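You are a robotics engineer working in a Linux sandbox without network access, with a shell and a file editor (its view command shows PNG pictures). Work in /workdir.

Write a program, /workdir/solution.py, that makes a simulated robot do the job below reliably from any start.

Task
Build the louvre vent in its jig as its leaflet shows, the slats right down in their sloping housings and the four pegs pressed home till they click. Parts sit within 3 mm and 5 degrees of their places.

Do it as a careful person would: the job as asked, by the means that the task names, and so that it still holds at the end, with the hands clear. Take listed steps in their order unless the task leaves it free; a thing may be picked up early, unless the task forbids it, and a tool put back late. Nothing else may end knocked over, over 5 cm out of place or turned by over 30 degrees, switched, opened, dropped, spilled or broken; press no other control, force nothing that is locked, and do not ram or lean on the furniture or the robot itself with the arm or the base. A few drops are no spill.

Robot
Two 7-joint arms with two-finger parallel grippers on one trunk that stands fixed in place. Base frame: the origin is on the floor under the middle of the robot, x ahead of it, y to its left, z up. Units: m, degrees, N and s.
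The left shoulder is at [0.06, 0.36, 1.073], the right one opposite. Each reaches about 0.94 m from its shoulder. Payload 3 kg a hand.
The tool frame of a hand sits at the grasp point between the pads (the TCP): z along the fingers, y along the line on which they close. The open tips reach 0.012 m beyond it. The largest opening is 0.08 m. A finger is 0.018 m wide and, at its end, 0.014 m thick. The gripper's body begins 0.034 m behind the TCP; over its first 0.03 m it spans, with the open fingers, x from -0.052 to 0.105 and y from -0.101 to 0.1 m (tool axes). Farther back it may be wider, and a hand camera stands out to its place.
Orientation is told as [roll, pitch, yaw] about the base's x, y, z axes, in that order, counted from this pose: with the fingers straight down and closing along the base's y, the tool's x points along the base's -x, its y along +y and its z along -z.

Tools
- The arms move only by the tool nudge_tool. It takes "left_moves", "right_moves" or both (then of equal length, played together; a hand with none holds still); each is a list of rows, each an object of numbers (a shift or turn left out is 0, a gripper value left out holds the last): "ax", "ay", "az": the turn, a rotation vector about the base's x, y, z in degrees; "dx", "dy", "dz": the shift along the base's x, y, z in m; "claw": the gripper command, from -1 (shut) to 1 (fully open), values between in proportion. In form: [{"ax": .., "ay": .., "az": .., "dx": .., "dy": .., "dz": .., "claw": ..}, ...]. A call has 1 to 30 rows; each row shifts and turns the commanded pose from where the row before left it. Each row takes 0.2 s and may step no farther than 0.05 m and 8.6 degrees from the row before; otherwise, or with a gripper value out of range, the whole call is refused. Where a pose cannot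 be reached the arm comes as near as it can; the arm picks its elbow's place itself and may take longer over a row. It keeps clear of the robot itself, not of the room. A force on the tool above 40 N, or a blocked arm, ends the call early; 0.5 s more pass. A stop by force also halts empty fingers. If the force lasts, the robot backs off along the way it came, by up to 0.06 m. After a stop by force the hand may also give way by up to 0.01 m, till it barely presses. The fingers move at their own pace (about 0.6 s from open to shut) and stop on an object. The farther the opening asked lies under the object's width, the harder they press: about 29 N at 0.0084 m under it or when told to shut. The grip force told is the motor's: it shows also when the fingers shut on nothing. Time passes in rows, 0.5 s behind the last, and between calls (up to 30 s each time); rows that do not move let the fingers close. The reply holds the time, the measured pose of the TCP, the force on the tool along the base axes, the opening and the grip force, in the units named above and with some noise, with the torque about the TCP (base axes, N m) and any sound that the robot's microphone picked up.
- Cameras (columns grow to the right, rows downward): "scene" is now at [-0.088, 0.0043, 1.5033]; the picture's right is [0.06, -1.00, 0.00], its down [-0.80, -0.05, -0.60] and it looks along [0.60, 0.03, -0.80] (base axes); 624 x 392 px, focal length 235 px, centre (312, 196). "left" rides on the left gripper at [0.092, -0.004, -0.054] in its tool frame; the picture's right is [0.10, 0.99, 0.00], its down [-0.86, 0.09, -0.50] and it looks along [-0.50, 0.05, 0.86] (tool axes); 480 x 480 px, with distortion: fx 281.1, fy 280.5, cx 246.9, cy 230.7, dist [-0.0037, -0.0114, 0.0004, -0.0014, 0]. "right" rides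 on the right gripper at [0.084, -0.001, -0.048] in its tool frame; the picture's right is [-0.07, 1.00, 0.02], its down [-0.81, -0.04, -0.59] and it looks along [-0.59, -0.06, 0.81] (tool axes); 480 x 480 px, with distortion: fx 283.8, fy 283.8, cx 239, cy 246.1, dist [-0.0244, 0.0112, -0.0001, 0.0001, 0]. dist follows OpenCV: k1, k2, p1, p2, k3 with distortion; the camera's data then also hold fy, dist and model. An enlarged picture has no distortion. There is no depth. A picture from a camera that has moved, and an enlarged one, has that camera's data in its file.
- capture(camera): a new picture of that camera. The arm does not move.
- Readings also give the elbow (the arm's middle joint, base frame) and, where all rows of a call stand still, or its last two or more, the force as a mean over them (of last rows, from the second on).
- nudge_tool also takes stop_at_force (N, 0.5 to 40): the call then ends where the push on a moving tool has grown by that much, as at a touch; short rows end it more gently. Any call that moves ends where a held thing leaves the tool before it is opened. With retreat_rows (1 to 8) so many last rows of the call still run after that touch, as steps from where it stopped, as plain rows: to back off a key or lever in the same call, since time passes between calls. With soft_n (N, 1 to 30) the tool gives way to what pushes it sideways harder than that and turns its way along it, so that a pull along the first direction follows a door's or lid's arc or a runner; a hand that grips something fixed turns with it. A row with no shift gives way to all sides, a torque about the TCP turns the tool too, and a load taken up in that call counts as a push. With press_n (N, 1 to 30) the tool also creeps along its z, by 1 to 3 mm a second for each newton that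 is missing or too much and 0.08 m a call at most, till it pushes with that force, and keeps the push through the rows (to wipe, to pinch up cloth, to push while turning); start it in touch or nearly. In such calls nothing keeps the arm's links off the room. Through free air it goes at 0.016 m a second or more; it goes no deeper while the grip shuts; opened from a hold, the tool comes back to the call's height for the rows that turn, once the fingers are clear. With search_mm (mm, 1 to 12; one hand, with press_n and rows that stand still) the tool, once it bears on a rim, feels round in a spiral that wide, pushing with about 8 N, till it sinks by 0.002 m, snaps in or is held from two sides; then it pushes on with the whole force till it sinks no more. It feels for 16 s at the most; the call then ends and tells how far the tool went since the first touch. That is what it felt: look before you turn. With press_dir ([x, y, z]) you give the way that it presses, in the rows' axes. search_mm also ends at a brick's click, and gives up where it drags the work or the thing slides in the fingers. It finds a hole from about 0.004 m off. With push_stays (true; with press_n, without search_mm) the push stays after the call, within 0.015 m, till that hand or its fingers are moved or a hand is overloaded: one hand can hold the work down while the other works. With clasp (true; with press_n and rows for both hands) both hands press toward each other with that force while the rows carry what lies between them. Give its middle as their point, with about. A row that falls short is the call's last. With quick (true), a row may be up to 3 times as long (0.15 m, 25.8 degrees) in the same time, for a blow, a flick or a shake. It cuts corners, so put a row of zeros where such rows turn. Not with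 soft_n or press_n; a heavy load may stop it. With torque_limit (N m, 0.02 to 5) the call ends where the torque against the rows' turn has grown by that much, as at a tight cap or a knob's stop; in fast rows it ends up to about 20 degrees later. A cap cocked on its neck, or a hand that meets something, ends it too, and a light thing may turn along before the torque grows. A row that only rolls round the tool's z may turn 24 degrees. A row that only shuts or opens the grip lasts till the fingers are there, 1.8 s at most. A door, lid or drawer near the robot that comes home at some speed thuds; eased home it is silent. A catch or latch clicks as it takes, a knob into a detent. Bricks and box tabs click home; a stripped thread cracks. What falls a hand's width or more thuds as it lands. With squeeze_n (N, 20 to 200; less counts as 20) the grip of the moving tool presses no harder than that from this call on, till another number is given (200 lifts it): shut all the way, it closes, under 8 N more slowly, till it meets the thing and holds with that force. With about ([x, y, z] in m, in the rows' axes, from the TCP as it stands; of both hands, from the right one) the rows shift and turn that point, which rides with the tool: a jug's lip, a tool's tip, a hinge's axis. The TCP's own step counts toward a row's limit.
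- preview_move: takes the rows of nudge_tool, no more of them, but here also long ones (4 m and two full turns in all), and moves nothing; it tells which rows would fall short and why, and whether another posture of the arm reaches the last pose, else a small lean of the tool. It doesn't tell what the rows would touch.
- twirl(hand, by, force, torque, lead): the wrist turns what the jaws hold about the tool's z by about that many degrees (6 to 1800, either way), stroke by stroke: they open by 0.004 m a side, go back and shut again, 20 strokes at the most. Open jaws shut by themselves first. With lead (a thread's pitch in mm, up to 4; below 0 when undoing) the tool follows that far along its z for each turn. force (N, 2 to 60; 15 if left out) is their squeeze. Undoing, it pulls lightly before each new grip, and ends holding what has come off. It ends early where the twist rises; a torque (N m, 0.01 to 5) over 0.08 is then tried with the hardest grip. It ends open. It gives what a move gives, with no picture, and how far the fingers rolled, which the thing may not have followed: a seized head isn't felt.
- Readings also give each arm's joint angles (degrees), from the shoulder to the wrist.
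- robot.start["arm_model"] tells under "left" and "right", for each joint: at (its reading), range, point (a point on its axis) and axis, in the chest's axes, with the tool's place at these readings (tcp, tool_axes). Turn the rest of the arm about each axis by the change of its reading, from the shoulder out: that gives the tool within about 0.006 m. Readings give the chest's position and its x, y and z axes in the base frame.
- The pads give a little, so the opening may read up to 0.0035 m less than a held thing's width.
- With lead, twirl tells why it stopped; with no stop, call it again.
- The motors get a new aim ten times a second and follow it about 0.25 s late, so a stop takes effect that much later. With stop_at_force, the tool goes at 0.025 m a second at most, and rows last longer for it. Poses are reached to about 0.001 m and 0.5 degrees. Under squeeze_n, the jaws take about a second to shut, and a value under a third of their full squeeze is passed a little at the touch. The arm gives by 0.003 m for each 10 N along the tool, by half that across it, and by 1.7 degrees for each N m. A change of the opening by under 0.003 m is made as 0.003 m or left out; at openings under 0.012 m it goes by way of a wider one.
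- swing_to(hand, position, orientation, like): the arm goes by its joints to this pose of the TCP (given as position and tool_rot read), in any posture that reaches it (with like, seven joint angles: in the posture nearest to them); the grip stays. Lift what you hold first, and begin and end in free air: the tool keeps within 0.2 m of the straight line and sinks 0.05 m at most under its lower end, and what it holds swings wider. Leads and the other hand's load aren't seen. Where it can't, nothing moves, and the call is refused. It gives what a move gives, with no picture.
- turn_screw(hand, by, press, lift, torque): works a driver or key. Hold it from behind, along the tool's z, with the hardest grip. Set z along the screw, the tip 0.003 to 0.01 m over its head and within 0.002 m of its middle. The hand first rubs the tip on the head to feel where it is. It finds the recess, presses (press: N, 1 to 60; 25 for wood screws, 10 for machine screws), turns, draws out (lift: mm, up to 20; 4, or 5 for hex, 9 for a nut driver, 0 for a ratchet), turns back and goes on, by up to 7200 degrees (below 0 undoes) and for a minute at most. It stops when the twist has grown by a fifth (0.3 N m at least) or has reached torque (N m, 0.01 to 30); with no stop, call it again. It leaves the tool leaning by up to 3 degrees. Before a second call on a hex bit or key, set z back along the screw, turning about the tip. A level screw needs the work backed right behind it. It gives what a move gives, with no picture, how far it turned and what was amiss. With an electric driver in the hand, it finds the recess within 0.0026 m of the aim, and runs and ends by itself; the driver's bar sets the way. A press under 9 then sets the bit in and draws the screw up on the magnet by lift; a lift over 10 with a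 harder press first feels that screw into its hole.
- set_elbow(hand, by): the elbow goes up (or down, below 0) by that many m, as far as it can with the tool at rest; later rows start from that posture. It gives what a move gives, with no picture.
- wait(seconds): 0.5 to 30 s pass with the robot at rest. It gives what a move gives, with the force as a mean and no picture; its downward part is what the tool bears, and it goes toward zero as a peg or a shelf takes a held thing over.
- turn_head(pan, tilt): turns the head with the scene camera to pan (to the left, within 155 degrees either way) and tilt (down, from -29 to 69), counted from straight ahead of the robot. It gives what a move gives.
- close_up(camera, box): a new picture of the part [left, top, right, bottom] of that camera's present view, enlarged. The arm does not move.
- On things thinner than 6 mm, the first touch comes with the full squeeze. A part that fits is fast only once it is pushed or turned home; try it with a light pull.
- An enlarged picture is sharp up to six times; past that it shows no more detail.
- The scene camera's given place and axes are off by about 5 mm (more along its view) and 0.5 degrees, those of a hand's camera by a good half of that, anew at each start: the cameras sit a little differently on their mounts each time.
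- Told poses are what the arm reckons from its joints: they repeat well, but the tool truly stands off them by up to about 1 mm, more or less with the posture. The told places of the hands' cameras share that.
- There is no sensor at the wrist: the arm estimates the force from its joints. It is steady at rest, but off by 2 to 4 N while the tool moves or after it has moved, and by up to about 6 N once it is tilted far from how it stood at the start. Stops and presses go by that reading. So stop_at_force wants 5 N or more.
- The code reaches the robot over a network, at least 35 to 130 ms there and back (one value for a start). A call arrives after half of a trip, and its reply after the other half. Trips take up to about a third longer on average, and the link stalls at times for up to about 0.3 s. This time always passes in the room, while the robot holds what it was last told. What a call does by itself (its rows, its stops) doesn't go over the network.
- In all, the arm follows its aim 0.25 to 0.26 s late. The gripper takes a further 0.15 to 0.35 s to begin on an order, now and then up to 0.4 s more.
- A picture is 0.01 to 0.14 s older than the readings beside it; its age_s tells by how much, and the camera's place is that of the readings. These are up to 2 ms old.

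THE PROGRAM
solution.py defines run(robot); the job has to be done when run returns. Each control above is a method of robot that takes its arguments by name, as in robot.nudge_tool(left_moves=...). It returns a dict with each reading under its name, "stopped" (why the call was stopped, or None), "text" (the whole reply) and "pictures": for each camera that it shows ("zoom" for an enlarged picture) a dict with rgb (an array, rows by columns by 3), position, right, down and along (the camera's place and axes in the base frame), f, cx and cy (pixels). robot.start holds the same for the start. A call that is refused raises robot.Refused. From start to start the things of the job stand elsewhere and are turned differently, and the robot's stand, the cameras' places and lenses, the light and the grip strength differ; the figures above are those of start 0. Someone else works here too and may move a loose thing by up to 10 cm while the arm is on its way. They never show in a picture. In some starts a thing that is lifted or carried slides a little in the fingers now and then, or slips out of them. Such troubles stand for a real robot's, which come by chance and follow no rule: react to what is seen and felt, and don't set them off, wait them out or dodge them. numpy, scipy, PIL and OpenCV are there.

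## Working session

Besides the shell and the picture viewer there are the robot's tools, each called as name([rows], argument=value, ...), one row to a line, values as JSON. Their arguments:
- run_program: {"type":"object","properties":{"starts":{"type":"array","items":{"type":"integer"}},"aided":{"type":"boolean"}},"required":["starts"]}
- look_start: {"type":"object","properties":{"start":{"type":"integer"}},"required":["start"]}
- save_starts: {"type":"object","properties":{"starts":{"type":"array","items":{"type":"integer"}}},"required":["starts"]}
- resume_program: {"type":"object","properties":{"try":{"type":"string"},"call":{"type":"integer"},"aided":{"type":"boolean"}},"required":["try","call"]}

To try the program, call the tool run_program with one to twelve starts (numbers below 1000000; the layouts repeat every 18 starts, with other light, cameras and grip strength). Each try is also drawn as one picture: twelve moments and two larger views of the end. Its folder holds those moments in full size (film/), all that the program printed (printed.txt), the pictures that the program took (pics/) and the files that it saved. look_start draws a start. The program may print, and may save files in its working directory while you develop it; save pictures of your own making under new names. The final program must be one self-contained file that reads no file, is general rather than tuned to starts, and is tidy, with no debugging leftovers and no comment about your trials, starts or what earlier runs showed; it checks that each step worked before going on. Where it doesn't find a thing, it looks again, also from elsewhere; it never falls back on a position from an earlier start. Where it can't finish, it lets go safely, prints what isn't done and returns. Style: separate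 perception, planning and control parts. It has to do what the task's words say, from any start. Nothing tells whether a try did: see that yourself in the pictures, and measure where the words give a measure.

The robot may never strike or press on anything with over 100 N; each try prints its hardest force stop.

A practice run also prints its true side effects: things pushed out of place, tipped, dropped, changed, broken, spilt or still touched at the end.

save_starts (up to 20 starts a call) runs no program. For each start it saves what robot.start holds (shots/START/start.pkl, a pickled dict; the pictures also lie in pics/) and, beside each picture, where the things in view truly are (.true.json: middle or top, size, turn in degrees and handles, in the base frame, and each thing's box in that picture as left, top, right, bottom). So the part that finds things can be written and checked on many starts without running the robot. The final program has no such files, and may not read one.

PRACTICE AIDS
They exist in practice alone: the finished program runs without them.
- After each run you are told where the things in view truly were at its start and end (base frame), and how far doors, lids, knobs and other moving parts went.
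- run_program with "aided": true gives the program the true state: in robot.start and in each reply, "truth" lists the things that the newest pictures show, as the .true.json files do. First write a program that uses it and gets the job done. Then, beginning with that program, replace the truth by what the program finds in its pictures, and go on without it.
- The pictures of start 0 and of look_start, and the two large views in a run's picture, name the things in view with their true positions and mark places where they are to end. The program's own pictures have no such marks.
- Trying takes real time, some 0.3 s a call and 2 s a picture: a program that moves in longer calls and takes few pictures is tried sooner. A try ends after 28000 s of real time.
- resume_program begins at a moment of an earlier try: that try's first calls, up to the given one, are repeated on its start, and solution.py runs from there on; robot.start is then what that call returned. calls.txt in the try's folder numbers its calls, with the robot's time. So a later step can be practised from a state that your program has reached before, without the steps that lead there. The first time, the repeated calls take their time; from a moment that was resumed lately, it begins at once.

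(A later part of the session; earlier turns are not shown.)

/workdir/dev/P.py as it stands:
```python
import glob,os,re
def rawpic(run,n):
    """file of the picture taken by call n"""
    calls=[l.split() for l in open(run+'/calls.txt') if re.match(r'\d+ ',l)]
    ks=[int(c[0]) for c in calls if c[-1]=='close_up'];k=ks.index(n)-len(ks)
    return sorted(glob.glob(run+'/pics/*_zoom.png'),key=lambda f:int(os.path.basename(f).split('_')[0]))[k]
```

```bash
cd /workdir && sed -n 381,700p dev/src/e_planning.py; cat dev/L; cat dev/ST
```

```text
                result.append((arm, [grips[i] for i in chosen], costs[chosen], joints[chosen]))
        return result

    def takings(self, thing, obstacles, most=2):
        """`takings_with` the plain grips or, where none of them is easy, with the awkward ones too."""
        for effort, enough in enumerate((3, 9, np.inf)[:most + 1]):
            result = self.takings_with(grips_for(thing, effort), thing, obstacles)
            if any(costs[0] < enough for _, _, costs, _ in result):
                break
        return result

    def landing_costs(self, arm, shape, grips, landings, obstacles):
        """`grip_costs` for landings that differ only in the part's pose."""
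        first, poses = landings[0], np.array([landing.pose for landing in landings])
        costs, joints = self.grip_costs(arm, grips, poses, first.way, obstacles)
        for share in (0.3, 0.65, 1) if first.raked and np.isfinite(costs).any() else ():
            costs = np.maximum(costs, self.grip_costs(arm, grips, shift(first.stroke * share) @ poses, Z, obstacles)[0])
        if first.seat:
            costs[:, [not arm.can_guide(shape, grip) for grip in grips]] = np.inf
        return costs + [[landing.cost] for landing in landings], joints

    def best_move(self, thing, takings, landings, obstacles):
        """The cheapest move of a part to one of the landings, which all come in the same way; or None."""
        best, way = None, landings[0].way
        for arm, grips, take_costs, take_joints in takings:
            costs, joints = self.landing_costs(arm, thing.shape, grips, landings, obstacles)
            costs += take_costs + np.abs(joints - take_joints).max(2) / 400
            for flat in np.argsort(costs, axis=None)[:8]:
                row, column = divmod(flat, len(grips))
                if costs[row, column] >= (best.cost if best else np.inf):
                    break
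                landing = landings[row]
                over_part = self.backed_off(arm, take_joints[column], thing.way * HOVER)
                over_landing = self.backed_off(arm, joints[row, column], way * (landing.hover - landing.rise))
                if over_part is not None and over_landing is not None:
                    best = Move(costs[row, column], arm, thing, grips[column], landing, over_part, over_landing)
        return best

    def free_spots(self, thing, obstacles):
        """Groups of poses in which the part can be put down, a group for each spot, roomy and near ones first."""
        shape, jig, groups = thing.shape, self.bench.jig.pose, []
        rest = max(shape.rests[-1:] + shape.odd_rests * thing.fallen, key=lambda rest: rest[2, :3] @ thing.pose[2, :3])
        spots = np.array(list(itertools.product(np.arange(-0.28, 0.27, 0.02), np.arange(-0.19, 0.08, 0.02))))
        if shape.name == 'peg':
            spots = spots[(spots[:, 0] > -0.25) & (spots[:, 1] > -0.18)]
        poses = jig @ planar(np.array([(x, y, k * np.pi / 4) for x, y in spots for k in range(8)])) @ rest
        gaps = shape.solid.gaps(poses, obstacles + thing.solid, 0.04)
        room = (gaps * (gaps > 0.014) * self.bench.bears(shape, poses)).reshape(-1, 8) / 0.04
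        away = np.linalg.norm(poses[::8, :3, 3] - thing.pose[:3, 3], axis=1)
        merit = np.where(room.any(1), room.max(1) + room.mean(1) - 2 * away, -np.inf)
        while len(groups) < 10 and np.isfinite(merit.max()):
            best = merit.argmax()
            groups.append(poses.reshape(-1, 8, 4, 4)[best, room[best] > 0])
            merit[np.linalg.norm(spots - spots[best], axis=1) < 0.05] = -np.inf
        return groups

    def move_to_right(self, thing, obstacles):
        """A move that gives a fallen bar a quarter turn: held by one end, it is set down over the bench's edge."""
        shape, jig = thing.shape, self.bench.jig.pose
        length = shape.half.argmax()
        rests = shape.odd_rests[:2] if thing.pose[2, 2] < -0.7 else shape.rests[-1:]
        if shape.name == 'slat':
            rests = rests + [rests[0] @ turn(X, 180)]
        places = [(x, FRONT + shape.half[length] - overhang, (k + (length == 0) / 2) * np.pi)
                  for x in np.arange(-0.26, 0.2, 0.04) for overhang in (0.038, 0.05) for k in (0, 1)]
        poses = np.concatenate([jig @ planar(np.array(places)) @ rest for rest in rests])
        landings = [Landing(pose, Z, 0.02 / gap, exit=jig[:3, 1] * -0.05)
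                    for pose, gap in zip(poses, shape.solid.gaps(poses, obstacles)) if gap > 6 * MM]
        grips = [grip for grip in grips_for(thing) if abs(grip.pose[length, 3]) > 0.8 * shape.half[length]]
        takings = self.takings_with(grips, thing, obstacles, len(grips))
        return self.best_move(thing, takings, landings, obstacles) if landings else None

    def move_for_new_grip(self, thing, takings, landings, obstacles):
        """The cheapest move to a free spot from which the part can then be guided to one of the landings; or None."""
        groups = self.free_spots(thing, obstacles)
        if not groups or not takings:
            return None
        onward = []
        for arm in self.arms:
            grips = [grip for grip in grips_for(Thing(thing.shape, groups[0][0])) if arm.can_guide(thing.shape, grip)]
            costs = self.landing_costs(arm, thing.shape, grips, landings, obstacles)[0].min(0) + [g.cost for g in grips]
            chosen = np.argsort(costs)[:8]
            onward.append((arm, [grips[i] for i in chosen], costs[chosen]))
        takings, moves = [(arm, *(column[:16] for column in rest)) for arm, *rest in takings], []
        for poses in groups if any(np.isfinite(costs[0]) for *_, costs in onward) else ():
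            later = np.min([(self.grip_costs(arm, chosen, poses, Z, obstacles)[0] + costs).min(1)
                            for arm, chosen, costs in onward], axis=0)
            move = self.best_move(thing, takings, [Landing(pose, Z, cost) for pose, cost in zip(poses, later)], obstacles)
            moves += [move] if move else []
            if len(moves) == 4:
                break
        return cheapest(moves)

    def is_clear(self, seat, without):
        """Whether no loose part lies in the way into the seat."""
        path = self.bench.jig.pose @ shifted(seat.pose, np.outer(np.arange(6) * 0.01, seat.way))
        loose = sum((thing.solid for thing in self.bench.loose if thing not in without), Boxes())
        return seat.shape.solid.gaps(path, loose).min() > 3.5 * MM

    def move_toward(self, seats, ignored=()):
        """The best next move for one of the seats, as if the ignored things weren't there; or None."""
        moves, tried = [], []
        for thing in self.bench.loose:
            fitting = [seat for seat in seats if seat.shape is thing.shape and self.is_clear(seat, [thing, *ignored])]
            if fitting and thing not in ignored:
                obstacles = self.bench.obstacles([thing, *ignored])
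                if thing.fallen:
                    moves.append(self.move_to_right(thing, obstacles))
                    continue
                landings = landings_in(fitting[0], self.bench.jig.pose)
                tried.append((thing, self.takings(thing, obstacles), landings, obstacles))
                moves.append(self.best_move(*tried[-1]))
        if not any(move and move.cost < 7 for move in moves):
            moves += [self.move_for_new_grip(*case) for case in tried]
        return cheapest(moves)

    def move_on(self, move, held, seat=None):
        """A move for a part as it is held now: into the seat or, without one, to a free spot; or None."""
        takings = [(move.arm, [Grip(inverse(held), move.grip.width)], np.zeros(1), move.arm.joints[None])]
        if not seat:
            return self.move_aside(move.thing, takings)
        return self.best_move(move.thing, takings, landings_in(seat, self.bench.jig.pose), self.bench.obstacles())

    def move_aside(self, thing, takings=None):
        """The cheapest move of a part to a free spot; or None."""
        obstacles = self.bench.obstacles([thing])
        takings = self.takings(thing, obstacles) if takings is None else takings
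        moves = [self.best_move(thing, takings, [Landing(pose, Z) for pose in poses], obstacles)
                 for poses in self.free_spots(thing, obstacles)[:6]]
        return cheapest(moves)

    def hardship(self, thing, obstacles):
        """What it costs to take a part or, if it can't be taken, a figure that grows with its distance."""
        away = min(np.linalg.norm(thing.pose[:3, 3] - arm.kinematics.shoulder) for arm in self.arms)
        return min((costs[0] for _, _, costs, _ in self.takings(thing, obstacles, 1)), default=20 + 200 * away)

    def sweep(self, thing):
        """A move without a grip: the fingertips slide the part along the bench to a better place. Or None."""
        obstacles, level, options = self.bench.obstacles([thing]), thing.shape.core.moved(thing.pose).bottom(), []
        along, worthwhile = thing.pose[:3, thing.shape.half.argmax()], self.hardship(thing, obstacles) - 3
        for degrees in range(0, 360, 30 if thing.pose[2, 2] < 0.7 else 180) if abs(along[2]) < 0.3 else ():
            direction = unit(apply(turn(Z, degrees), along) * (1, 1, 0))
            track, sweeps = track_for(thing, direction, obstacles), {}
            path = shifted(thing.pose, track)
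            path = path[:1 + np.cumprod(self.bench.bears(thing.shape, path, 0.02)[1:]).sum()]
            for arm in self.arms if len(path) > 2 else ():
                touches = touches_behind(thing, direction, arm.hand(0), level)
                costs, joints = self.grip_costs(arm, touches, path[:1], Z, obstacles)
                costs = costs[0] + [touch.cost + 3 * (1 - abs(direction @ along)) for touch in touches]
                chosen = [i for i in np.argsort(costs)[:60] if np.isfinite(costs[i])]
                onward = np.maximum.accumulate(self.grip_costs(arm, [touches[i] for i in chosen], path, Z, obstacles)[0])
                for k, totals in enumerate(costs[chosen] + onward - onward[0]) if chosen else ():
                    best = chosen[totals.argmin()]
                    over = self.backed_off(arm, joints[0, best], Z * HOVER)
                    if k > 1 and over is not None and np.isfinite(totals.min()):
                        move = Move(totals.min(), arm, thing, touches[best], Landing(path[k], Z), over, over, track[1:k + 1])
                        sweeps[k] = cheapest([move, sweeps.get(k)])
            for k in sorted(sweeps)[::-3]:
                later = self.hardship(Thing(thing.shape, path[k]), obstacles)
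                sweeps[k].cost += later
                options += [sweeps[k]] if later < worthwhile else []
        return cheapest(options)

    def rake(self, peg, others):
        """A move that rakes one of the other pegs nearer with this one, if none of them is easy to take; or None."""
        bench, shoulders = self.bench, np.array([arm.kinematics.shoulder for arm in self.arms])
        if not self.rakes_left or any(self.hardship(other, bench.obstacles([peg, other])) < 7 for other in others):
            return None
        for other in (other for other in others if abs(other.pose[2, 2]) < 0.3):
            obstacles = bench.obstacles([peg])
            around = bench.obstacles([peg, other])
            choices = list(itertools.islice(Raking(other, bench.jig.pose, around + peg.solid, shoulders).landings(around), 90))
            choices = choices[:10] + choices[10::4]
            takings = self.takings_with(grips_for(peg), peg, obstacles)
            move = cheapest(itertools.islice(filter(None, (self.best_move(peg, takings, landings, obstacles)
                                                           for landings in choices)), 6))
            for landings in choices:
                move = move or self.move_for_new_grip(peg, takings, landings, obstacles)
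            if move:
                self.rakes_left -= 1
                return move
        return None

    def make_room(self, seats, bound):
        """A move that clears another part off, if the seats can then be served for less than `bound`; or None."""
        wanted = self.bench.parts_for(seats)
        places = [t.pose for t in wanted] + [self.bench.jig.pose @ seat.pose for seat in seats]
        for thing in sorted(self.bench.loose, key=lambda t: min(distance(t.pose, place) for place in places))[:8]:
            then = thing not in wanted and self.move_toward(seats, [thing])
            aside = then and then.cost < bound and (self.move_aside(thing) or self.sweep(thing))
            if aside:
                return aside
        return None

    def next_move(self, seats):
        """A move toward one of the seats or, where there is no good one, a move that makes way for it; or None."""
        move = self.move_toward(seats)
        if not move:
            wanted = self.bench.parts_for(seats)
            return (self.make_room(seats, np.inf) or cheapest(self.move_aside(t) for t in wanted if t.fallen)
                    or cheapest(map(self.sweep, wanted)))
        if move.thing.shape.name != 'peg':
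            return move.cost > 10 and self.make_room(seats, move.cost - 3) or move
        if move.landing.seat:
            return self.rake(move.thing, [t for t in self.bench.parts_for(seats) if t is not move.thing]) or move
        return cheapest([move, move.cost > 12 and self.sweep(move.thing)])

    def opening_for(self, arm, pose, width, way, obstacles):
        """The widest useful opening for which the fingers have room at this pose."""
        gaps = {extra: self.hand_gaps(arm.hand(width + extra), pose[None], way, obstacles)[0]
                for extra in (14 * MM, 10 * MM, 7 * MM, EASE)}
        return width + next(extra for extra, gap in gaps.items() if gap >= min(gaps[EASE], 3 * MM) - 0.1 * MM)

    def pressing(self, seat):
        """Where shut fingertips press a part home: (arm, tool pose when it is home, posture before the press)."""
        home, way = self.bench.jig.pose @ seat.pose, self.bench.jig.pose[:3, :3] @ seat.way
        top = home @ shift(Z * seat.shape.half[2]) @ turn(X, 180)
        leans = [(0, X)] + [(degrees, axis) for degrees in (-12, 12) for axis in (X, Y)]
        cases = list(itertools.product(range(0, 360, 15 if seat.shape.name == 'peg' else 90), leans))
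        poses = np.array([top @ turn(Z, about) @ turn(axis, lean) @ shift(-Z * TIP) for about, (lean, axis) in cases])
        options = []
        for arm in self.arms:
            costs, joints = self.access(arm, poses, 0.0, way, self.bench.obstacles([seat.thing]))
            costs += [abs(lean) / 6 + (0 if arm.at_work else 2) + arm.handicap for _, (lean, _) in cases]
            options += [(costs[i], arm, poses[i], joints[i]) for i in np.argsort(costs)[:4] if np.isfinite(costs[i])]
        for _, arm, pose, joints in sorted(options, key=lambda option: option[0]):
            before = self.backed_off(arm, joints, way * PRESS_HOVER)
            if before is not None:
                return arm, pose, before
        raise Setback(f'no hand can press the {seat.name}')

    def viewpoint(self, arm, target, reach, headings=range(0, 360, 30), pitches=(0, 15, 30), without=()):
        """The easiest posture that aims the hand's camera at a point from `reach` away: (cost, posture)."""
        poses = []
        for degrees, pitch in itertools.product(headings, pitches):
            tool = downward((self.bench.jig.pose @ turn(Z, degrees))[:3, 1], pitch)
            poses.append(shift(target - apply(tool @ arm.camera, Z * reach)) @ tool)
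        costs, joints = self.access(arm, np.array(poses), WIDE, Z * 0, self.bench.obstacles().grown(0.02))
        cover, lifted = self.bench.cover(without), np.array([target + Z * 2 * MM])
        costs += [6 * cover.hide(lifted, (pose @ arm.camera)[:3, 3])[0] for pose in poses]
        return costs.min() + arm.handicap, joints[costs.argmin()]

    def parking(self, arm):
        """A posture high up at the arm's own side, out of the head camera's view, with a free way to the work."""
        side, tall = np.sign(arm.kinematics.shoulder[1]), self.bench.tall()
        places = np.array([(x, side * y, 1.24) for y in np.arange(0.08, 0.39, 0.05) for x in (0.4, 0.46, 0.52)])
        costs, joints = self.access(arm, shifted(downward(Y, 0), places), WIDE, Z * 0, tall.grown(0.04))
        _, (at_work,) = self.postures(arm, shifted(downward(Y, 0), [self.bench.jig.pose[:3, 3] + (0, -0.1, 0.2)]))
        costs += [5 * (self.link_gaps(arm, np.linspace(posture, at_work, 15), tall).min() < 0.02) for posture in joints]
        costs -= 12 * np.abs(places[:, 1])
        return joints[costs.argmin()] if np.isfinite(costs.min()) else arm.joints

    def route(self, arm, goal, load):
        """Postures through which the arm can swing to the goal; `load` is the hand and what it holds."""
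        top = BENCH.moved(self.bench.jig.pose)
        tall = self.tall(arm)
        obstacles = self.bench.solids() + self.bench.clutter + top + tall

        def room(joints):
            poses = arm.kinematics.forward(joints)[0]
            gaps = load.gaps(poses, obstacles, 0.012).min(), self.link_gaps(arm, joints, tall).min(initial=0.015)
            return poses[:, :3, 3], np.array(gaps)

        def free(start, end):
            points, gaps = room(np.linspace(start, end, int(np.abs(end - start).max() / 1.5) + 2))
            stray = np.linalg.norm(points - np.linspace(points[0], points[-1], len(points)), axis=1).max()
            return (gaps >= margins).all() and stray < 0.17 and points[:, 2].min() > points[[0, -1], 2].min() - 0.04

        start = arm.joints
        ends, margins = room(np.array([start, goal]))
        margins -= 2 * MM
        if free(start, goal):
            return [goal]
        halfway = (start + goal) / 2
        bulge = ends.mean(0) - arm.kinematics.forward(halfway)[0][0, :3, 3]
        for up, out in ((0.02, 0), (0.05, 0), (0.03, 0.06), (0.1, 0), (0.08, 0.1), (0.16, 0.04), (0.24, 0.1)):
            away = Z * up - self.bench.jig.pose[:3, 1] * out
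            first, last = (self.backed_off(arm, joints, away) for joints in (start, goal))
            middle = self.backed_off(arm, halfway, bulge + away)
            for stops in ([middle], [first], [last], [first, last], [first, middle, last]):
                path = [start, *stops, goal]
                if all(stop is not None for stop in stops) and all(map(free, path, path[1:])):
                    return path[1:]
        path = random_path(start, goal, arm.kinematics.limits + (8, -8), free)
        if not path:
            arm.handicap += 3
            raise Setback(f'the {arm.side} arm finds no free way')
        return path


def random_path(start, goal, limits, free):
    """Grows trees of free swings from both ends till they meet. Returns the postures after the start, or None."""
    trees, chance = ([[start]], [[goal]]), np.random.default_rng(0)

    def nearest(tree, posture):
        return sorted(tree, key=lambda path: np.linalg.norm((path[-1] - posture) * (3, 3, 3, 3, 2, 2, 1)))

    for attempt in range(3000):
        grown, other = trees[attempt % 2], trees[1 - attempt % 2]
        stop = start + (goal - start) * chance.random(7) + chance.normal(0, 5 + attempt / 100, 7)
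        branch = nearest(grown, stop)[0]
        stop = np.clip(stop + (branch[-1] - stop) * chance.choice((0, 0.5, 0.75)), *limits.T)
        if not (free(stop, stop) and free(branch[-1], stop)):
            continue
        grown.append(branch + [stop])
        ending = next((path for path in nearest(other, stop)[:2] if free(stop, path[-1])), None)
        if ending:
            rest, path = (grown[-1] + ending[::-1])[::-1 if attempt % 2 else 1], []
            while len(rest) > 1:
                rest = rest[next((k for k in range(len(rest) - 1, 1, -1) if free(rest[0], rest[k])), 1):]
                path.append(rest[0])
            return path
    return None


#!/bin/bash
# L start [grep pattern] : newest log of that start
d=$(ls -d /workdir/runs/*_start$1* | grep -E "start$1(\$|_)" | tail -1); echo $d
grep -E "${2:-.}" $d/log.txt | sed -e 's/\.0\b//g; s/-0\([], ]\)/0\1/g; s/, / /g' | cut -c1-${W:-170}
#!/usr/bin/env python3
# ST glob : slat entries
import glob,re,sys,ast,numpy as np
for d in sorted(glob.glob('/workdir/runs/'+sys.argv[1])):
    L=[l for l in open(d+'/log.txt') if 'nudge_tool' not in l and 'POST' not in l];o=[]
    for i,l in enumerate(L):
        if ' level ' in l and 'sight' in L[i+1] and 'sight' in L[i+2]:
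            a,b=[[ast.literal_eval(x) for x in re.findall(r'\[[^\]]*\]',L[i+k])] for k in (1,2)]
            F=(np.array(b[-1])-a[-1])@[0,-.64,.77];nx=L[i+3].split()
            o.append('%s %d>%d/%d a%d F%.0f y%.1f %s'%(l.split()[0],a[0][0],*b[0],(b[1] or [0])[0]-(a[1] or [0])[0],F,b[-2][1],nx[nx.index('out')+1] if 'out' in nx else nx[1].upper()))
    print(d[-7:],' | '.join(o))
```

```bash
cd /workdir && W=200 dev/L 12 | sed -n 1,45p
```

```text
/workdir/runs/044_start12
   #6 swing off [12 20 0 145 1 -6 -181] [12 20 -2 145 -7 -6 -174]
calibrate 6 [614 272 718.6 0 0 3.1] 1.04 mount [1.1 0.7 -1.7 0.3 -0.1 0.1] 0.68
calibrate 5 [613.7 271.7 718.4 0 0 3.2] 1.04 mount [-0.2 -0.9 -0.6 -0.3 0.2 -0.1] 0.73
calibrate 1 [614 272 718.6 0 0 3.1] 1.04 mount [-4.9 -5.2 8.8 0.6 -0.1 0.3] 0.74
#45 take_in 25s missing {'peg': 1}
#45 PLAN 1s left right stile [-0.2 -0.02] -> right stile cost 0.69 grip [0 -11 13] w22 s0 tilts [0 0] rise 0
 #54 take 0.92 [0.2 -0.1 0 0 0.1 0] gap 22.7
 #57 sight [85 86 86] [82] drift [0 0.7 0.3] at [-0.4 -0.5 48.9 0.1 -0.1 0.1] F [1 -1 0]
 #61 sight [86 86 86] [80] drift [0 0.4 0.3] at [1 0.4 14.5 -0.2 0.3 0] F [0 -1 0]
 #65 sight [84 84] [68] drift [0 0.6 0.4] at [0.2 -0.2 0.1 0.2 0 -0.1] F [1 0 0]
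 #72 inspect right stile [77 86] out 0.42 [-0.1 -0.2 0.3 0 -0.5 0.2]
 #80 inspect right stile [81 85] out 0.32 [-0.1 -0.3 0.2 0 -0.6 0.2]
right stile felt 0.5 seen 0.3
#80 PLAN 1s left left stile [-0.12 0] -> left stile cost 3.16 grip [0 0 24] w22 s7 tilts [0 0] rise 0
 #89 take 0.9 [0 0.1 0.4 0.3 0.1 -0.1] gap 22.4
 #92 sight [60 67 70] [78] drift [-0.5 -0.2 0.4] at [1 0.1 49.2 -0.1 0.1 -0.5] F [1 -1 -1]
 #96 sight [56 68 72] [93] slid [0.3 -0.3 1.5 -0.1 0.8 0.1] drift [-0.4 -0.1 0] at [-1.3 -0.3 13.9 -0.9 0.2 -0.1] F [2 -1 0]
   #98 nudge_tool row 6 (left hand): F changed by as much as was asked; the c []
 #100 sight [67 69] [87] drift [-0.3 0.1 0] at [-1.8 0.2 8.9 0.1 0 -0.2] F [2 -1 0]
 #105 sight [70 70 70] [93] drift [-0.3 -0.2 -0.1] at [-1.6 0 14.3 0.1 0.2 -0.2] F [0 0 0]
   #107 nudge_tool row 6 (left hand): F changed by as much as was asked; the c []
 #109 sight [71 72] [90] drift [-0.2 -0.1 0.1] at [-0.2 -1.1 8.6 0 0.1 -0.2] F [1 0 1]
 #114 sight [73 74 74] [93] drift [-0.3 -0.1 0.3] at [-1.1 0.1 14.6 0 0.3 -0.3] F [2 0 -1]
   #116 nudge_tool row 6 (left hand): F changed by as much as was asked; the c []
 #118 sight [62 77] [90] slid [-0.1 0.5 0 -0.2 1.5 0.5] drift [-0.3 -0.2 -0.1] at [1.2 -1.3 9.1 -1.6 0.4 -0.8] F [2 1 -1]
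 #123 sight [80 82 81] [93] drift [-0.6 0.1 -0.3] at [-1.2 -0.1 14.9 0 0.4 -0.1] F [0 0 -1]
   #125 nudge_tool row 5 (left hand): F changed by as much as was asked; the c []
 #127 sight [81 83] [83] drift [-0.3 -0.3 -0.2] at [-3.2 0 9.7 0.1 0.2 0] F [1 0 -2]
 #132 sight [83 86 86] [92] drift [-0.3 -0.1 0] at [-1.2 0.1 14.3 0.1 0.4 0] F [0 1 0]
   #134 nudge_tool row 10 (left hand): F changed by as much as was asked; the  []
 #136 sight [68 89] [87] slid [0.2 0.2 -0.1 -0.1 -1.6 -0.3] drift [-0.3 -0.1 -0.1] at [0.3 0 4.1 1.7 -0.1 0] F [3 -3 2]
 #141 sight [91 93 93] [93] drift [-0.5 -0.1 0] at [-1.8 -0.1 14.6 0 0.2 0.2] F [1 0 0]
   #143 nudge_tool row 9 (left hand): F changed by as much as was asked; the c []
 #145 sight [60 91] [91] slid [-0.1 -0.1 0.1 0 2.2 0] drift [-0.2 -0.2 0] at [-0.4 -0.3 4.1 -2.3 -0.3 -0.3] F [1 2 2]
#146 SETBACK the left stile does not go in
   #153 nudge_tool row 6 (left hand): F changed by as much as was asked; the c []
#160 take_in 32s missing {}
#160 PLAN 0s left left stile [-0.18 -0.03] -> left stile cost 0.45 grip [0 0 13] w22 s0 tilts [0 0] rise 0
 #170 take 0.87 [0.3 -0.5 0.1 -0.1 0.1 0] gap 22.7
 #173 sight [85 88 88] [86] drift [-0.4 -0.1 0.2] at [0.3 0.8 49.8 0.3 0 -0.1] F [2 -1 -2]
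 #177 sight [86 86 86] [82] drift [-0.1 0.1 0.5] at [-1.3 -0.1 14.6 -0.1 -0.1 -0.1] F [0 -1 -1]
 #181 sight [85 85] [82] drift [-0.3 0.3 0.4] at [0 -0.3 0.2 0 0.3 0.3] F [1 3 0]
 #188 inspect left stile [77 77] out 0.22 [0 -0.2 0.2 0 -0.2 -0.4]
 #196 inspect left stile [78 76] out 0.21 [0 -0.3 0.1 0 -0.2 -0.3]
```

```bash
cd /workdir && cat dev/lib.py | head -150; cat dev/R; cat dev/T
```

```text
import sys; sys.path.insert(0,"/workdir/dev")
import glob,json,time,pickle,sys
for _f in sorted(glob.glob('/workdir/dev/src/*.py')): exec(compile(open(_f).read(),_f,'exec'))
np.set_printoptions(precision=3,suppress=True,linewidth=170)
def pic(f):
    p=json.load(open(f[:-3]+'json'));p['rgb']=cv2.imread(f)[...,::-1].copy();return p
def draw(view,sights,im=None,col=(255,0,255)):
    im=np.clip(view.image,0,255).astype(np.uint8)[...,::-1].copy() if im is None else im
    for s in sights:
        if len(s.shown)==0: continue
        for q in view.project(apply(s.pose,s.shape.points[s.shown])): cv2.circle(im,tuple((q*16).astype(int)),10,col,-1,cv2.LINE_AA,4)
        cv2.putText(im,'%s %.2f'%(s.shape.name[:4],s.score),tuple(view.project(s.pose[:3,3]).astype(int)),0,.4,(0,255,255),1)
    return im
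def sheet(ims,cols,out='/workdir/pics/a.png',h=None):
    if h: ims=[cv2.resize(i,None,fx=h/i.shape[0],fy=h/i.shape[0],interpolation=cv2.INTER_AREA) for i in ims]
    H=max(i.shape[0] for i in ims);W=max(i.shape[1] for i in ims);M=np.zeros((-(-len(ims)//cols)*H,cols*W,3),np.uint8)
    for k,i in enumerate(ims): M[k//cols*H:,k%cols*W:][:i.shape[0],:i.shape[1]]=i
    cv2.imwrite(out,M)
from P import rawpic
class FakeRobot:
    class Refused(Exception): pass
def state(f,start=None):
    """Builder from a saved state"""
    import re
    s=pickle.load(open(f,'rb')); start=start or re.search(r'start(\d+)',f).group(1)
    r=FakeRobot(); r.start=pickle.load(open('/workdir/shots/%d/start.pkl'%(int(start)%18),'rb'))
    b=Builder(r); b.rig.readings.update(s['readings']); b.rig.head_mount=s['head']
    for a,(m,p,w,br) in zip(b.arms,s['arms']): a.mount,a.parking,a.at_work,a.bracket=m,p,w,br
    B=b.bench=Bench(s['jig'],s['scale']); sh={x.shape.name:x.shape for x in B.seats}
    B.loose=[Thing(sh[n],p) for n,p in s['loose']]
    for x,p,d in zip(B.seats,s['placed'],s['done']):
        x.thing=None if p is None else Thing(x.shape,p); x.done=d
    for n,(h,p) in s['fix'].items():
        if n=='leaflet': B.leaflet=Thing(leaflet_shape(h[0]/MM),p)
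        elif 'comb' not in n: B.holders.append(Thing(next(x for x in B.holder_shapes if x.name==n.strip()),p))
    B.relief=s.get('relief',np.nan)
    B.clutter=Boxes(*s['clutter']); b.planner=Planner(B,b.arms); return b
def plot(b,k=900,extra=()):
    B=b.bench; im=np.full((int(.46*k),int(.8*k),3),255,np.uint8); H=inverse(B.jig.pose)
    def box(bx,col,fill=False):
        for c in bx.moved(H).corners():
            q=cv2.convexHull(((c[:,:2]*(1,-1)+(.33,.2))*k).astype(np.int32)); cv2.fillPoly(im,[q],col) if fill else cv2.polylines(im,[q],True,col)
    for i in range(len(B.clutter.poses)): g=int(225-B.clutter.halves[i,2]*4000); box(B.clutter[[i]],(g,g,g),True)
    for t in B.things(): box(t.solid,(0,0,255) if t in B.loose else (0,120,0))
    box(BENCH.moved(B.jig.pose),(0,0,0))
    for e in extra: box(e,(255,0,0))
    return im
def last(run): return sorted(glob.glob('/workdir/runs/%s/s*.pkl'%run),key=lambda f:int(f.split('/s')[-1][:-4]))[-1]
def show(f,only=None):
    b=state(f);B=b.bench;P=b.planner;H=inverse(B.jig.pose)
    if only is not None: B.loose=[t for t in B.loose if abs((H@t.pose)[0,3]-only)<.012]
    t0=time.time();m=P.next_move(B.open_seats());print('%.1fs'%(time.time()-t0),m and (m.thing.shape.name,m.arm.side,float(round(m.cost,1)),float(round(m.grip.width*1000)),(H@m.thing.pose)[:2,3],(H@m.landing.pose)[:2,3]))
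    return b,m
def first(run): return sorted(glob.glob('/workdir/runs/%s/s*.pkl'%run),key=lambda f:int(f.split('/s')[-1][:-4]))[0]
def newest(s): return [os.path.basename(d) for d in sorted(glob.glob('/workdir/runs/*_start*')) if int(d.split('start')[-1].split('_')[0])%18==s and glob.glob(d+'/s0*.pkl')][-1]
import os
def dry(f,verbose=False):
    """plans the whole job from a saved state, moving things by decree"""
    b=state(f);B=b.bench;P=b.planner;H=inverse(B.jig.pose);out=[];R=b.rig.readings
    def swing(arm,s,e): R[arm.side+'_joint angles']=e
    Arm.swing=swing
    old=P.route
    def route(*a):
        t=time.time();p=old(*a)
        if time.time()-t>2 or len(p)>2: out.append('<route %d %.0fs>'%(len(p),time.time()-t))
        return p
    P.route=route
    for a in b.arms: a.parking=P.parking(a);swing(a,0,a.parking);a.at_work=False
    out.append('park %.2f'%b.arms[0].kinematics.forward(b.arms[0].parking)[0][0,1,3])
    try:
      for k in range(40):
        seats=B.open_seats()
        if not seats or not B.parts_for(seats): break
        m=P.next_move(seats)
        if not m: out.append('NO WAY %s'%[((H@t.pose)[:2,3]*1000).round().tolist() for t in B.parts_for(seats)]);break
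        a=m.arm;out.append('%s%s%s%.0f'%(a.side[0].upper(),m.thing.shape.name.split()[-1][:2],'' if m.landing.seat else '/' if m.landing.raked else '>' if m.track is None else '~',m.cost))
        if verbose: print(out[-1],(H@m.thing.pose)[:2,3],(H@m.landing.pose)[:2,3],m.grip.pose[:3,3],m.landing.rise)
        R[a.side+'_finger_gap']=.08;b.bring(a,m.over_part)
        if m.grip.width:
            R[a.side+'_finger_gap']=m.grip.width;B.loose.remove(m.thing);b.move,b.held=m,inverse(m.grip.pose);b.bring(a,m.over_landing);b.move=None
            if not m.landing.seat: B.loose.append(m.thing)
        if m.landing.raked: m.landing.raked.pose=shift(m.landing.stroke-unit(m.landing.stroke)*.005)@m.landing.raked.pose;continue
        m.thing.pose=m.landing.pose
        s=m.landing.seat
        if s:
            m.thing.pose=B.jig.pose@s.pose;s.thing=m.thing;a,_,j=P.pressing(s);b.bring(a,j);s.done=True
      for a in b.arms: b.park(a)
    except Setback as e: out.append('SETBACK %s'%e)
    print(' '.join(out),'| left',sum(not s.done for s in B.seats),flush=True);return b
def zoomplot(b,k=2000,extra=(),x=(.13,.43),y=(-.2,.1)):
    im=plot(b,k,extra); return im[int((.2-y[1])*k):int((.2-y[0])*k),int((.33+x[0])*k):int((.33+x[1])*k)]
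def V(run,n): return cv2.imread('/workdir/runs/%s/v%03d.jpg'%(run,n))
def S(run,n): return '/workdir/runs/%s/s%03d.pkl'%(run,n)
def hview(run,n,b=None):
    """hand view taken at (my) call n, with the mount of the arm at work"""
    import re
    b=b or state(last(run));d='/workdir/runs/'+run
    k=n-(sum(int(m)<n for m in re.findall(r'#(\d+) \w+ was refused',open(d+'/log.txt').read())) if run<'030' else 0)
    p=pic(rawpic(d,k));t=[json.loads(l) for l in open(d+'/truth.jsonl')];t=[x for m,x in t if m<=n][-1][-1]
    i=int(np.argmin([np.linalg.norm(np.array(q)[:3,3]-p['position']) for q in t['poses']]));a=b.arms[i]
    v=View(p,a.mount);v.hand=a.hand(t['gaps'][i])[5:-1].grown(MM).moved(np.array(t['poses'][i]));return v

def sview(run,n,b):
    """head view joined from the tiles that end at (my) call n"""
    import re
    d='/workdir/runs/'+run
    k=n-(sum(int(m)<n for m in re.findall(r'#(\d+) \w+ was refused',open(d+'/log.txt').read())) if run<'030' else 0)
    ps=[]
    while 1:
        try: p=pic(rawpic(d,k))
        except ValueError: break
        ps.insert(0,p);k-=1
    return View.joined(ps,b.rig.head_mount)

def combs(b):
    """adds the rack to an old state"""
    B=b.bench
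    if B.holding('rack'): return b
    B.holders+=[Thing(next(x for x in B.holder_shapes if x.name=='rack'),B.jig.pose@shift((.2145-.05*B.scale,.029,0)))]
    c=(inverse(B.jig.pose)@B.clutter.poses)[:,:3,3]
    B.clutter=B.clutter[~((c[:,0]<.3)&(c[:,1]>-.07))]
    B.clutter=B.clutter.moved(shift(Z*(B.jig.pose[2,3]-B.clutter.bottom()))); return b
_state=state
state=lambda *a: combs(_state(*a))

def truth(run,n,word,b):
    T=[json.loads(l) for l in open('/workdir/runs/%s/truth.jsonl'%run)];J=inverse(b.bench.jig.pose)
    return ['%d %d %d t%d'%(*(J@[*x['centre'],1])[:3]*1000,x.get('tilt',0)) for x in [t for k,t in T if k<=n][-1] if word in x['name']]
def desc(B,t):
    p=inverse(B.jig.pose)@t.pose;return '%d %d %d t%d'%(*p[:3,3]*1000,np.degrees(np.arccos(np.clip(p[2,2],-1,1))))
def refind(run,n,word,head=True,sn=None):
    """forgets all loose parts of a kind and searches the view again"""
    b=state(S(run,sn or n));B=b.bench;v=sview(run,n,b) if head else hview(run,n,b)
    B.loose=[t for t in B.loose if word not in t.shape.name];seen=[];old=B.check
    def acc(*a):
        seen.append(old(*a));return seen[-1]
    B.holders=B.holding('block');combs(b);B.check=acc;t0=time.time();B.take_in(v,Boxes() if head else v.hand,tipped=True)
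    got=[max((s for s in seen if s.pose is t.pose),key=lambda s:s.score) for t in B.loose if word in t.shape.name]
    print(run,n,'%ds'%(time.time()-t0),[desc(B,s)+' %.2f'%s.score for s in got],'| true',truth(run,n,word,b));return b,v,got
def cands(b,v,word,k=5):
    B=b.bench;sh=[s.shape for s in B.seats if word in s.shape.name][0]
    f=sorted(B.candidates(v,sh,getattr(v,'hand',Boxes()),True),key=lambda s:-s.score)[:k]
    print('  ',[desc(B,s)+' %.2f g%d'%(s.score,1000*s.shape.solid.gaps(s.pose,B.solids()+BENCH.moved(B.jig.pose))[0]) for s in f]);return f
def pegstate(L,keep=2):
    b=state(first(newest(L)));B=b.bench;P=b.planner;R=b.rig.readings
    for a in b.arms: a.parking=P.parking(a);R[a.side+'_joint angles']=a.parking;a.at_work=False
    for s in B.seats[:12-keep]: s.thing=Thing(s.shape,B.jig.pose@s.pose);s.done=True
    pegs=sorted([t for t in B.loose if t.shape.name=='peg'],key=lambda t:-min(np.linalg.norm(t.pose[:3,3]-a.kinematics.shoulder) for a in b.arms))
    B.loose=pegs;return b
def tools(run,n0,n1,i):
#!/bin/bash
# R : runs python from stdin with the dev library loaded
cd /workdir/dev; (echo "from lib import *"; cat) > /tmp/r$$.py; PYTHONPATH=$PYTHONPATH:/workdir/dev python3 /tmp/r$$.py
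#!/usr/bin/env python3
# T start word n0 n1 : changes of truth (jig frame, mm) for things whose name has word
import json,sys,glob,pickle,os,numpy as np
d=os.path.dirname(sorted(glob.glob('/workdir/runs/%s/truth.jsonl'%(sys.argv[1] if '_' in sys.argv[1] else '*_start'+sys.argv[1])))[-1]); last=set()
J=np.linalg.inv(pickle.load(open(sorted(glob.glob(d+'/s*.pkl'))[0],'rb'))['jig']); y0=np.degrees(np.arctan2(J[1,0],J[0,0])); o=[]
for l in open(d+'/truth.jsonl'):
    n,t=json.loads(l)
    now={'%s %d %d %d y%d t%d'%(x['name'].split()[-1],*(J@[*x['centre'],1])[:3]*1000,x['yaw']+y0,x.get('tilt',0)) for x in t if sys.argv[2] in x['name']}
    if int(sys.argv[3])<=n<=int(sys.argv[4]) and now-last: o.append('#%d '%n+' & '.join(sorted(now-last)))
    last|=now
print('; '.join(o))
```

```bash
cd /workdir && grep -n "^def \|^class \|    def " dev/src/a_geometry.py dev/src/c_perception.py dev/src/d_kinematics.py; sed -n '/^def doubt/,/^def best_of/p' dev/src/c_perception.py
```

```text
dev/src/a_geometry.py:26:def frame(rotation=None, origin=(0, 0, 0)):
dev/src/a_geometry.py:34:def shift(vector):
dev/src/a_geometry.py:38:def turn(axis, degrees):
dev/src/a_geometry.py:42:def twist(values):
dev/src/a_geometry.py:47:def planar(values):
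dev/src/a_geometry.py:54:def shifted(pose, vectors):
dev/src/a_geometry.py:60:def spin(angles, first, second):
dev/src/a_geometry.py:70:def about_z(angles):
dev/src/a_geometry.py:74:def about_y(angles):
dev/src/a_geometry.py:78:def inverse(pose):
dev/src/a_geometry.py:82:def apply(pose, points):
dev/src/a_geometry.py:86:def unit(vectors):
dev/src/a_geometry.py:90:def dot(a, b):
dev/src/a_geometry.py:94:def rotation_between(a, b):
dev/src/a_geometry.py:99:def distance(a, b):
dev/src/a_geometry.py:103:def angle(a, b):
dev/src/a_geometry.py:107:def heading(vector):
dev/src/a_geometry.py:111:class Boxes:
dev/src/a_geometry.py:114:    def __init__(self, poses=(), halves=()):
dev/src/a_geometry.py:119:    def spanning(cls, *corner_pairs, scale=1.0):
dev/src/a_geometry.py:123:    def __add__(self, other):
dev/src/a_geometry.py:126:    def moved(self, pose):
dev/src/a_geometry.py:129:    def __getitem__(self, chosen):
dev/src/a_geometry.py:132:    def near(self, point, reach):
dev/src/a_geometry.py:136:    def grown(self, margin):
dev/src/a_geometry.py:139:    def corners(self):
dev/src/a_geometry.py:143:    def bottom(self):
dev/src/a_geometry.py:146:    def distance_to(self, points):
dev/src/a_geometry.py:153:    def hide(self, points, eye):
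dev/src/a_geometry.py:161:    def gaps(self, poses, others, far=0.03):
dev/src/c_perception.py:5:class View:
dev/src/c_perception.py:10:    def __init__(self, picture, mount=np.eye(4)):
dev/src/c_perception.py:20:    def joined(cls, pictures, mount):
dev/src/c_perception.py:35:    def eye(self):
dev/src/c_perception.py:38:    def project(self, points):
dev/src/c_perception.py:42:    def contains(self, pixels, border=0):
dev/src/c_perception.py:45:    def sample(self, layer, points):
dev/src/c_perception.py:51:    def pixel_size(self, point):
dev/src/c_perception.py:54:    def explain(self, segments):
dev/src/c_perception.py:62:    def is_explained(self, pixels, normals):
dev/src/c_perception.py:68:    def greenness(self):
dev/src/c_perception.py:73:    def gradient(self):
dev/src/c_perception.py:80:    def grain(self):
dev/src/c_perception.py:86:    def edge_distance(self):
dev/src/c_perception.py:99:    def edges_across(self, pixels, normals, reach):
dev/src/c_perception.py:115:class Sighting:
dev/src/c_perception.py:123:def best_of(sightings):
dev/src/c_perception.py:127:def doubt(x, y, z, tilt, spin):
dev/src/c_perception.py:132:def shown_edges(view, shape, pose, cover):
dev/src/c_perception.py:141:def rough_scores(view, shape, chosen, poses, tolerance):
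dev/src/c_perception.py:159:def thinned(indices, count):
dev/src/c_perception.py:163:def edge_misfit(view, shape, pose, shown, width):
dev/src/c_perception.py:176:def motion_gain(gain, points, about):
dev/src/c_perception.py:182:def locate(view, shape, guess, doubts, cover=Boxes(), about=None, tolerance=0.7 * MM):
dev/src/c_perception.py:212:def distinct(poses, scores, count, gap, period):
dev/src/c_perception.py:224:def search(view, shape, rest, spots, step, green, count, doubts, cover=Boxes()):
dev/src/c_perception.py:245:def locate_propped(view, seen, cover, props, ground):
dev/src/c_perception.py:262:def calibrate(views, jig, scale, doubts, mount_doubts):
dev/src/d_kinematics.py:6:class Kinematics:
dev/src/d_kinematics.py:9:    def __init__(self, model, chest):
dev/src/d_kinematics.py:22:    def forward(self, joints):
dev/src/d_kinematics.py:43:    def solutions(self, poses, step):
dev/src/d_kinematics.py:71:    def slack(self, joints):
dev/src/d_kinematics.py:74:    def strain(self, joints):
def doubt(x, y, z, tilt, spin):
    """How far a pose may be off: three shifts in mm, its tilt and its turn about z in degrees."""
    return np.r_[np.multiply((x, y, z), MM), np.radians((tilt, tilt, spin))]


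def shown_edges(view, shape, pose, cover):
    """Indices of the edge points that the view should show, with the boxes of `cover` in the way."""
    eye = apply(inverse(pose), view.eye)
    end_on = np.abs(dot(shape.directions, unit(eye - shape.points))) > 0.96
    shown = np.flatnonzero(shape.facing(eye) & ~end_on & view.contains(view.project(apply(pose, shape.points)), 4))
    shown = shown[~shape.core.hide(shape.points[shown], eye)]
    return shown[~cover.hide(apply(pose, shape.points[shown]), view.eye)]


def rough_scores(view, shape, chosen, poses, tolerance):
    """For many poses: how near the chosen edge points come to edges of the picture, from 0 to 1."""
    points, directions = shape.points[chosen].T.astype(np.float32), shape.directions[chosen].T.astype(np.float32)
    scores = []
    for batch in np.array_split(inverse(view.pose) @ poses, len(poses) // 1000 + 1):
        axes, origins = batch[:, :3, :3].astype(np.float32), batch[:, :3, 3:].astype(np.float32)
        x, y, depth = (axes @ points + origins).transpose(1, 0, 2)
        dx, dy, dz = (axes @ directions).transpose(1, 0, 2)
        x, y = x / depth, y / depth
        running = np.rint(np.arctan2(dy - y * dz, dx - x * dz) * (View.BINS / np.pi)).astype(int) % View.BINS
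        column, row = (np.clip(v * view.f + (view.centre[i] + 0.5), 0, view.size[i] - 1).astype(int)
                       for i, v in enumerate((x, y)))
        near = np.maximum(0, 1 - view.edge_distance[running, row, column] * np.abs(depth) / (view.f * tolerance))
        facing = shape.facing(-(axes * origins).sum(1), chosen)
        scores.append((near * facing).sum(1) / (facing.sum(1) + 2))
    return np.concatenate(scores)


def thinned(indices, count):
    return indices[np.unique(np.linspace(0, len(indices) - 1, count).astype(int))]


def edge_misfit(view, shape, pose, shown, width):
    """Per edge point: pixels to the picture's edge, weight of that match, and pixels gained per m of its motion."""
    local = apply(inverse(view.pose) @ pose, shape.points[shown])
    directions = shape.directions[shown] @ (pose[:3, :3].T @ view.pose[:3, :3])
    rays = local[:, :2] / local[:, 2:]
    normals = unit(directions[:, :2] - rays * directions[:, 2:])[:, ::-1] * (1, -1)
    offsets, clarity = view.edges_across(rays * view.f + view.centre, normals, np.ceil(width))
    quality = clarity * np.maximum(0, 1 - (offsets / width) ** 2) ** 2
    best = np.arange(len(shown)), quality.argmax(1)
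    gain = np.column_stack([normals, -dot(normals, rays)]) * view.f / local[:, 2:]
    return offsets[best], quality[best], gain @ view.pose[:3, :3].T


def motion_gain(gain, points, about):
    """Pixels gained per unit of a twist in the frame `about`."""
    gain = gain @ about[:3, :3]
    return np.hstack([gain, np.cross(apply(inverse(about), points), gain)])


def locate(view, shape, guess, doubts, cover=Boxes(), about=None, tolerance=0.7 * MM):
    """Fits a shape near a guessed pose. The doubts count in the frame `about` (upright at the guess, if left out)."""
    about = shift(guess[:3, 3]) if about is None else about
    carried = inverse(about) @ guess
    shown = shown_edges(view, shape, guess, cover)
    if len(shown) < 8:
        return Sighting(shape, guess)
    pixel = view.pixel_size(apply(guess, shape.points[shown].mean(0)))
    lever = np.linalg.norm(apply(carried, shape.points[shown])[:, :2], axis=1).mean()
    state, spread = np.zeros(6), 2 * doubts[[0, 1, 5]] * (1, 1, lever)
    while spread.max() > 2 * pixel:
        step = max(spread.max() / 5, pixel)
        grid = np.stack(np.meshgrid(*(np.arange(-n, n + 1) * step for n in np.rint(spread / step))), -1)
        grid = grid.reshape(-1, 3) / (1, 1, lever) + state[[0, 1, 5]]
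        scores = rough_scores(view, shape, thinned(shown, 90), about @ planar(grid) @ carried, 1.2 * step + 1.5 * pixel)
        state[[0, 1, 5]] = grid[np.argmax(scores - 0.004 * ((grid / doubts[[0, 1, 5]]) ** 2).sum(1))]
        spread = np.minimum(spread, 1.5 * step)
    for width in (5, 4, 3, 2.2, 1.6, 1.6):
        pose = about @ twist(state) @ carried
        shown = shown_edges(view, shape, pose, cover) if width in (5, 2.2) else shown
        if len(shown) < 8:
            return Sighting(shape, guess)
        width = max(width, tolerance / pixel)
        misfit, weight, gain = edge_misfit(view, shape, pose, shown, width)
        rows = motion_gain(gain, apply(pose, shape.points[shown]), about @ shift(state[:3])) * doubts
        weighted = rows.T * weight / (0.4 * width) ** 2
        state += doubts * np.linalg.solve(weighted @ rows + np.eye(6), weighted @ misfit - state / doubts)
    return Sighting(shape, about @ twist(state) @ carried, weight.sum() / (len(shown) + 3), shown)


def distinct(poses, scores, count, gap, period):
    """Indices of the best poses that differ from one another."""
    order, chosen = np.argsort(-scores)[:3000], []
    while len(order) and len(chosen) < count:
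        best = poses[order[0]]
        chosen.append(order[0])
        alike = (np.einsum('ijk,jk->i', poses[order, :3, :3], best[:3, :3]) - 1) / 2
        order = order[(np.linalg.norm(poses[order, :3, 3] - best[:3, 3], axis=1) > gap)
                      | ((alike if period == 360 else np.abs(alike)) < 0.9)]
    return chosen


def search(view, shape, rest, spots, step, green, count, doubts, cover=Boxes()):
    """Tries a resting shape at spots of the bench, turned every way, where the picture is less green than `green`."""
    middles, sizes = shape.solid.poses[:, :3, 3], shape.solid.halves
    longest = np.eye(3)[shape.half.argmax()]
    spine = np.vstack([middles + k * longest * sizes for k in (0, -0.8, 0.8, -0.4, 0.4)])
    spots = spots[view.sample(view.greenness, spots + rest[:3, 3]) < green]
    poses = []
    for degrees in np.arange(0, shape.period, np.degrees(1.3 * step / shape.half.max())):
        turned = turn(Z, degrees) @ rest
        wooden = view.sample(view.greenness, spots[:, None] + apply(turned, thinned(spine, 10))) < green
        poses.append(shifted(turned, spots[wooden.mean(1) > 0.75]))
    poses = np.concatenate(poses)
    if not len(poses):
        return []
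    edges = np.arange(len(shape.points))
    if (shape.kinds[:, 1] == 2).all():
        edges = thinned(edges[(shape.normals @ rest[2, :3]).max(1) > -0.1], 110)
    scores = rough_scores(view, shape, edges, poses, step + 1.5 * view.pixel_size(spots.mean(0)))
    return [locate(view, shape, poses[i], doubts, cover) for i in distinct(poses, scores, count, 2.2 * step, shape.period)]


def locate_propped(view, seen, cover, props, ground):
    """Fits a part near a poor sighting, as if it lay on one of the props: higher or lower, rolled and sloping."""
    shape, middle, along = seen.shape, seen.pose[:3, 3], seen.pose[:3, seen.shape.half.argmax()]
    across, rolls = unit(np.cross(Z, along)), [0] if shape.name == 'peg' else range(-45, 46, 15)
    steps = np.array(list(itertools.product(range(-24, 25, 4), range(-12, 13, 3), range(-12, 13, 4)))) * MM
    places = middle + steps @ (unit(view.eye - middle), across, along)
    poses = np.concatenate([shifted(turn(across, slope) @ turn(along, roll) @ frame(seen.pose[:3, :3]), places)
                            for slope in range(-28, 29, 7) for roll in rolls])
    poses = poses[shape.core.gaps(poses, ground, MM) > -1.5 * MM]
    poses = poses[np.abs(shape.core.gaps(poses, props.near(middle, 0.13), 6 * MM) - 2 * MM) < 3.5 * MM]
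    edges = np.flatnonzero(~cover.hide(apply(seen.pose, shape.points) + unit(view.eye - middle) * 0.015, view.eye))
    if not (len(poses) and len(edges)):
        return []
    scores = rough_scores(view, shape, thinned(edges, 150), poses, 2.5 * MM + 1.5 * view.pixel_size(middle))
    return [locate(view, shape, poses[i], doubt(2, 2, 0.7, 2, 3), cover) for i in distinct(poses, scores, 8, 5 * MM, 360)]


def calibrate(views, jig, scale, doubts, mount_doubts):
    """Fits the jig's pose and scale (seven doubts) and the camera's mount to views of one camera.

    Returns the pose, the scale, the mount and the middling score of the views.
    """
    sigma = np.r_[doubts, mount_doubts, np.tile(doubt(0.35, 0.35, 0.35, 0.05, 0.05), len(views))]
    state, owns = np.zeros(len(sigma)), [slice(13 + 6 * i, 19 + 6 * i) for i in range(len(views))]
    for slack, heights in ((6, range(-20, 21, 5)), (4, (-4, 0, 4)), (2, (0,)), (1, (0,))):
        shape, pose = jig_shape(scale * (1 + state[6])), jig @ twist(state[:6])
        matrix, pull, sightings = np.eye(len(sigma)), -state / sigma, []
        for view, own in zip(views, owns):
            view.pose = view.told @ twist(state[7:13] + state[own])
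            spread = doubt(slack * 1.5, slack * 1.5, slack, slack / 12, slack / 5)
            sightings.append(best_of(locate(view, shape, shift(Z * h * MM) @ pose, spread) for h in heights))
        for view, own, seen in zip(views, owns, sightings):
            if seen.score < max(0.35, best_of(sightings).score - 0.17):
                continue
            misfit, weight, gain = edge_misfit(view, shape, seen.pose, seen.shown, 2.0)
            points = apply(pose, shape.points[seen.shown])
            misfit += dot(gain, apply(seen.pose, shape.points[seen.shown]) - points)
            rows = np.zeros((len(points), len(sigma)))
            rows[:, :6], rows[:, 6] = motion_gain(gain, points, pose), dot(gain, points - pose[:3, 3])
            rows[:, 7:13] = rows[:, own] = -motion_gain(gain, points, view.pose)
            weighted = (rows * sigma).T * weight / 0.7 ** 2
            matrix, pull = matrix + weighted @ (rows * sigma), pull + weighted @ misfit
        state += sigma * np.linalg.solve(matrix, pull)
    return jig @ twist(state[:6]), scale * (1 + state[6]), twist(state[7:13]), np.median([s.score for s in sightings])
```

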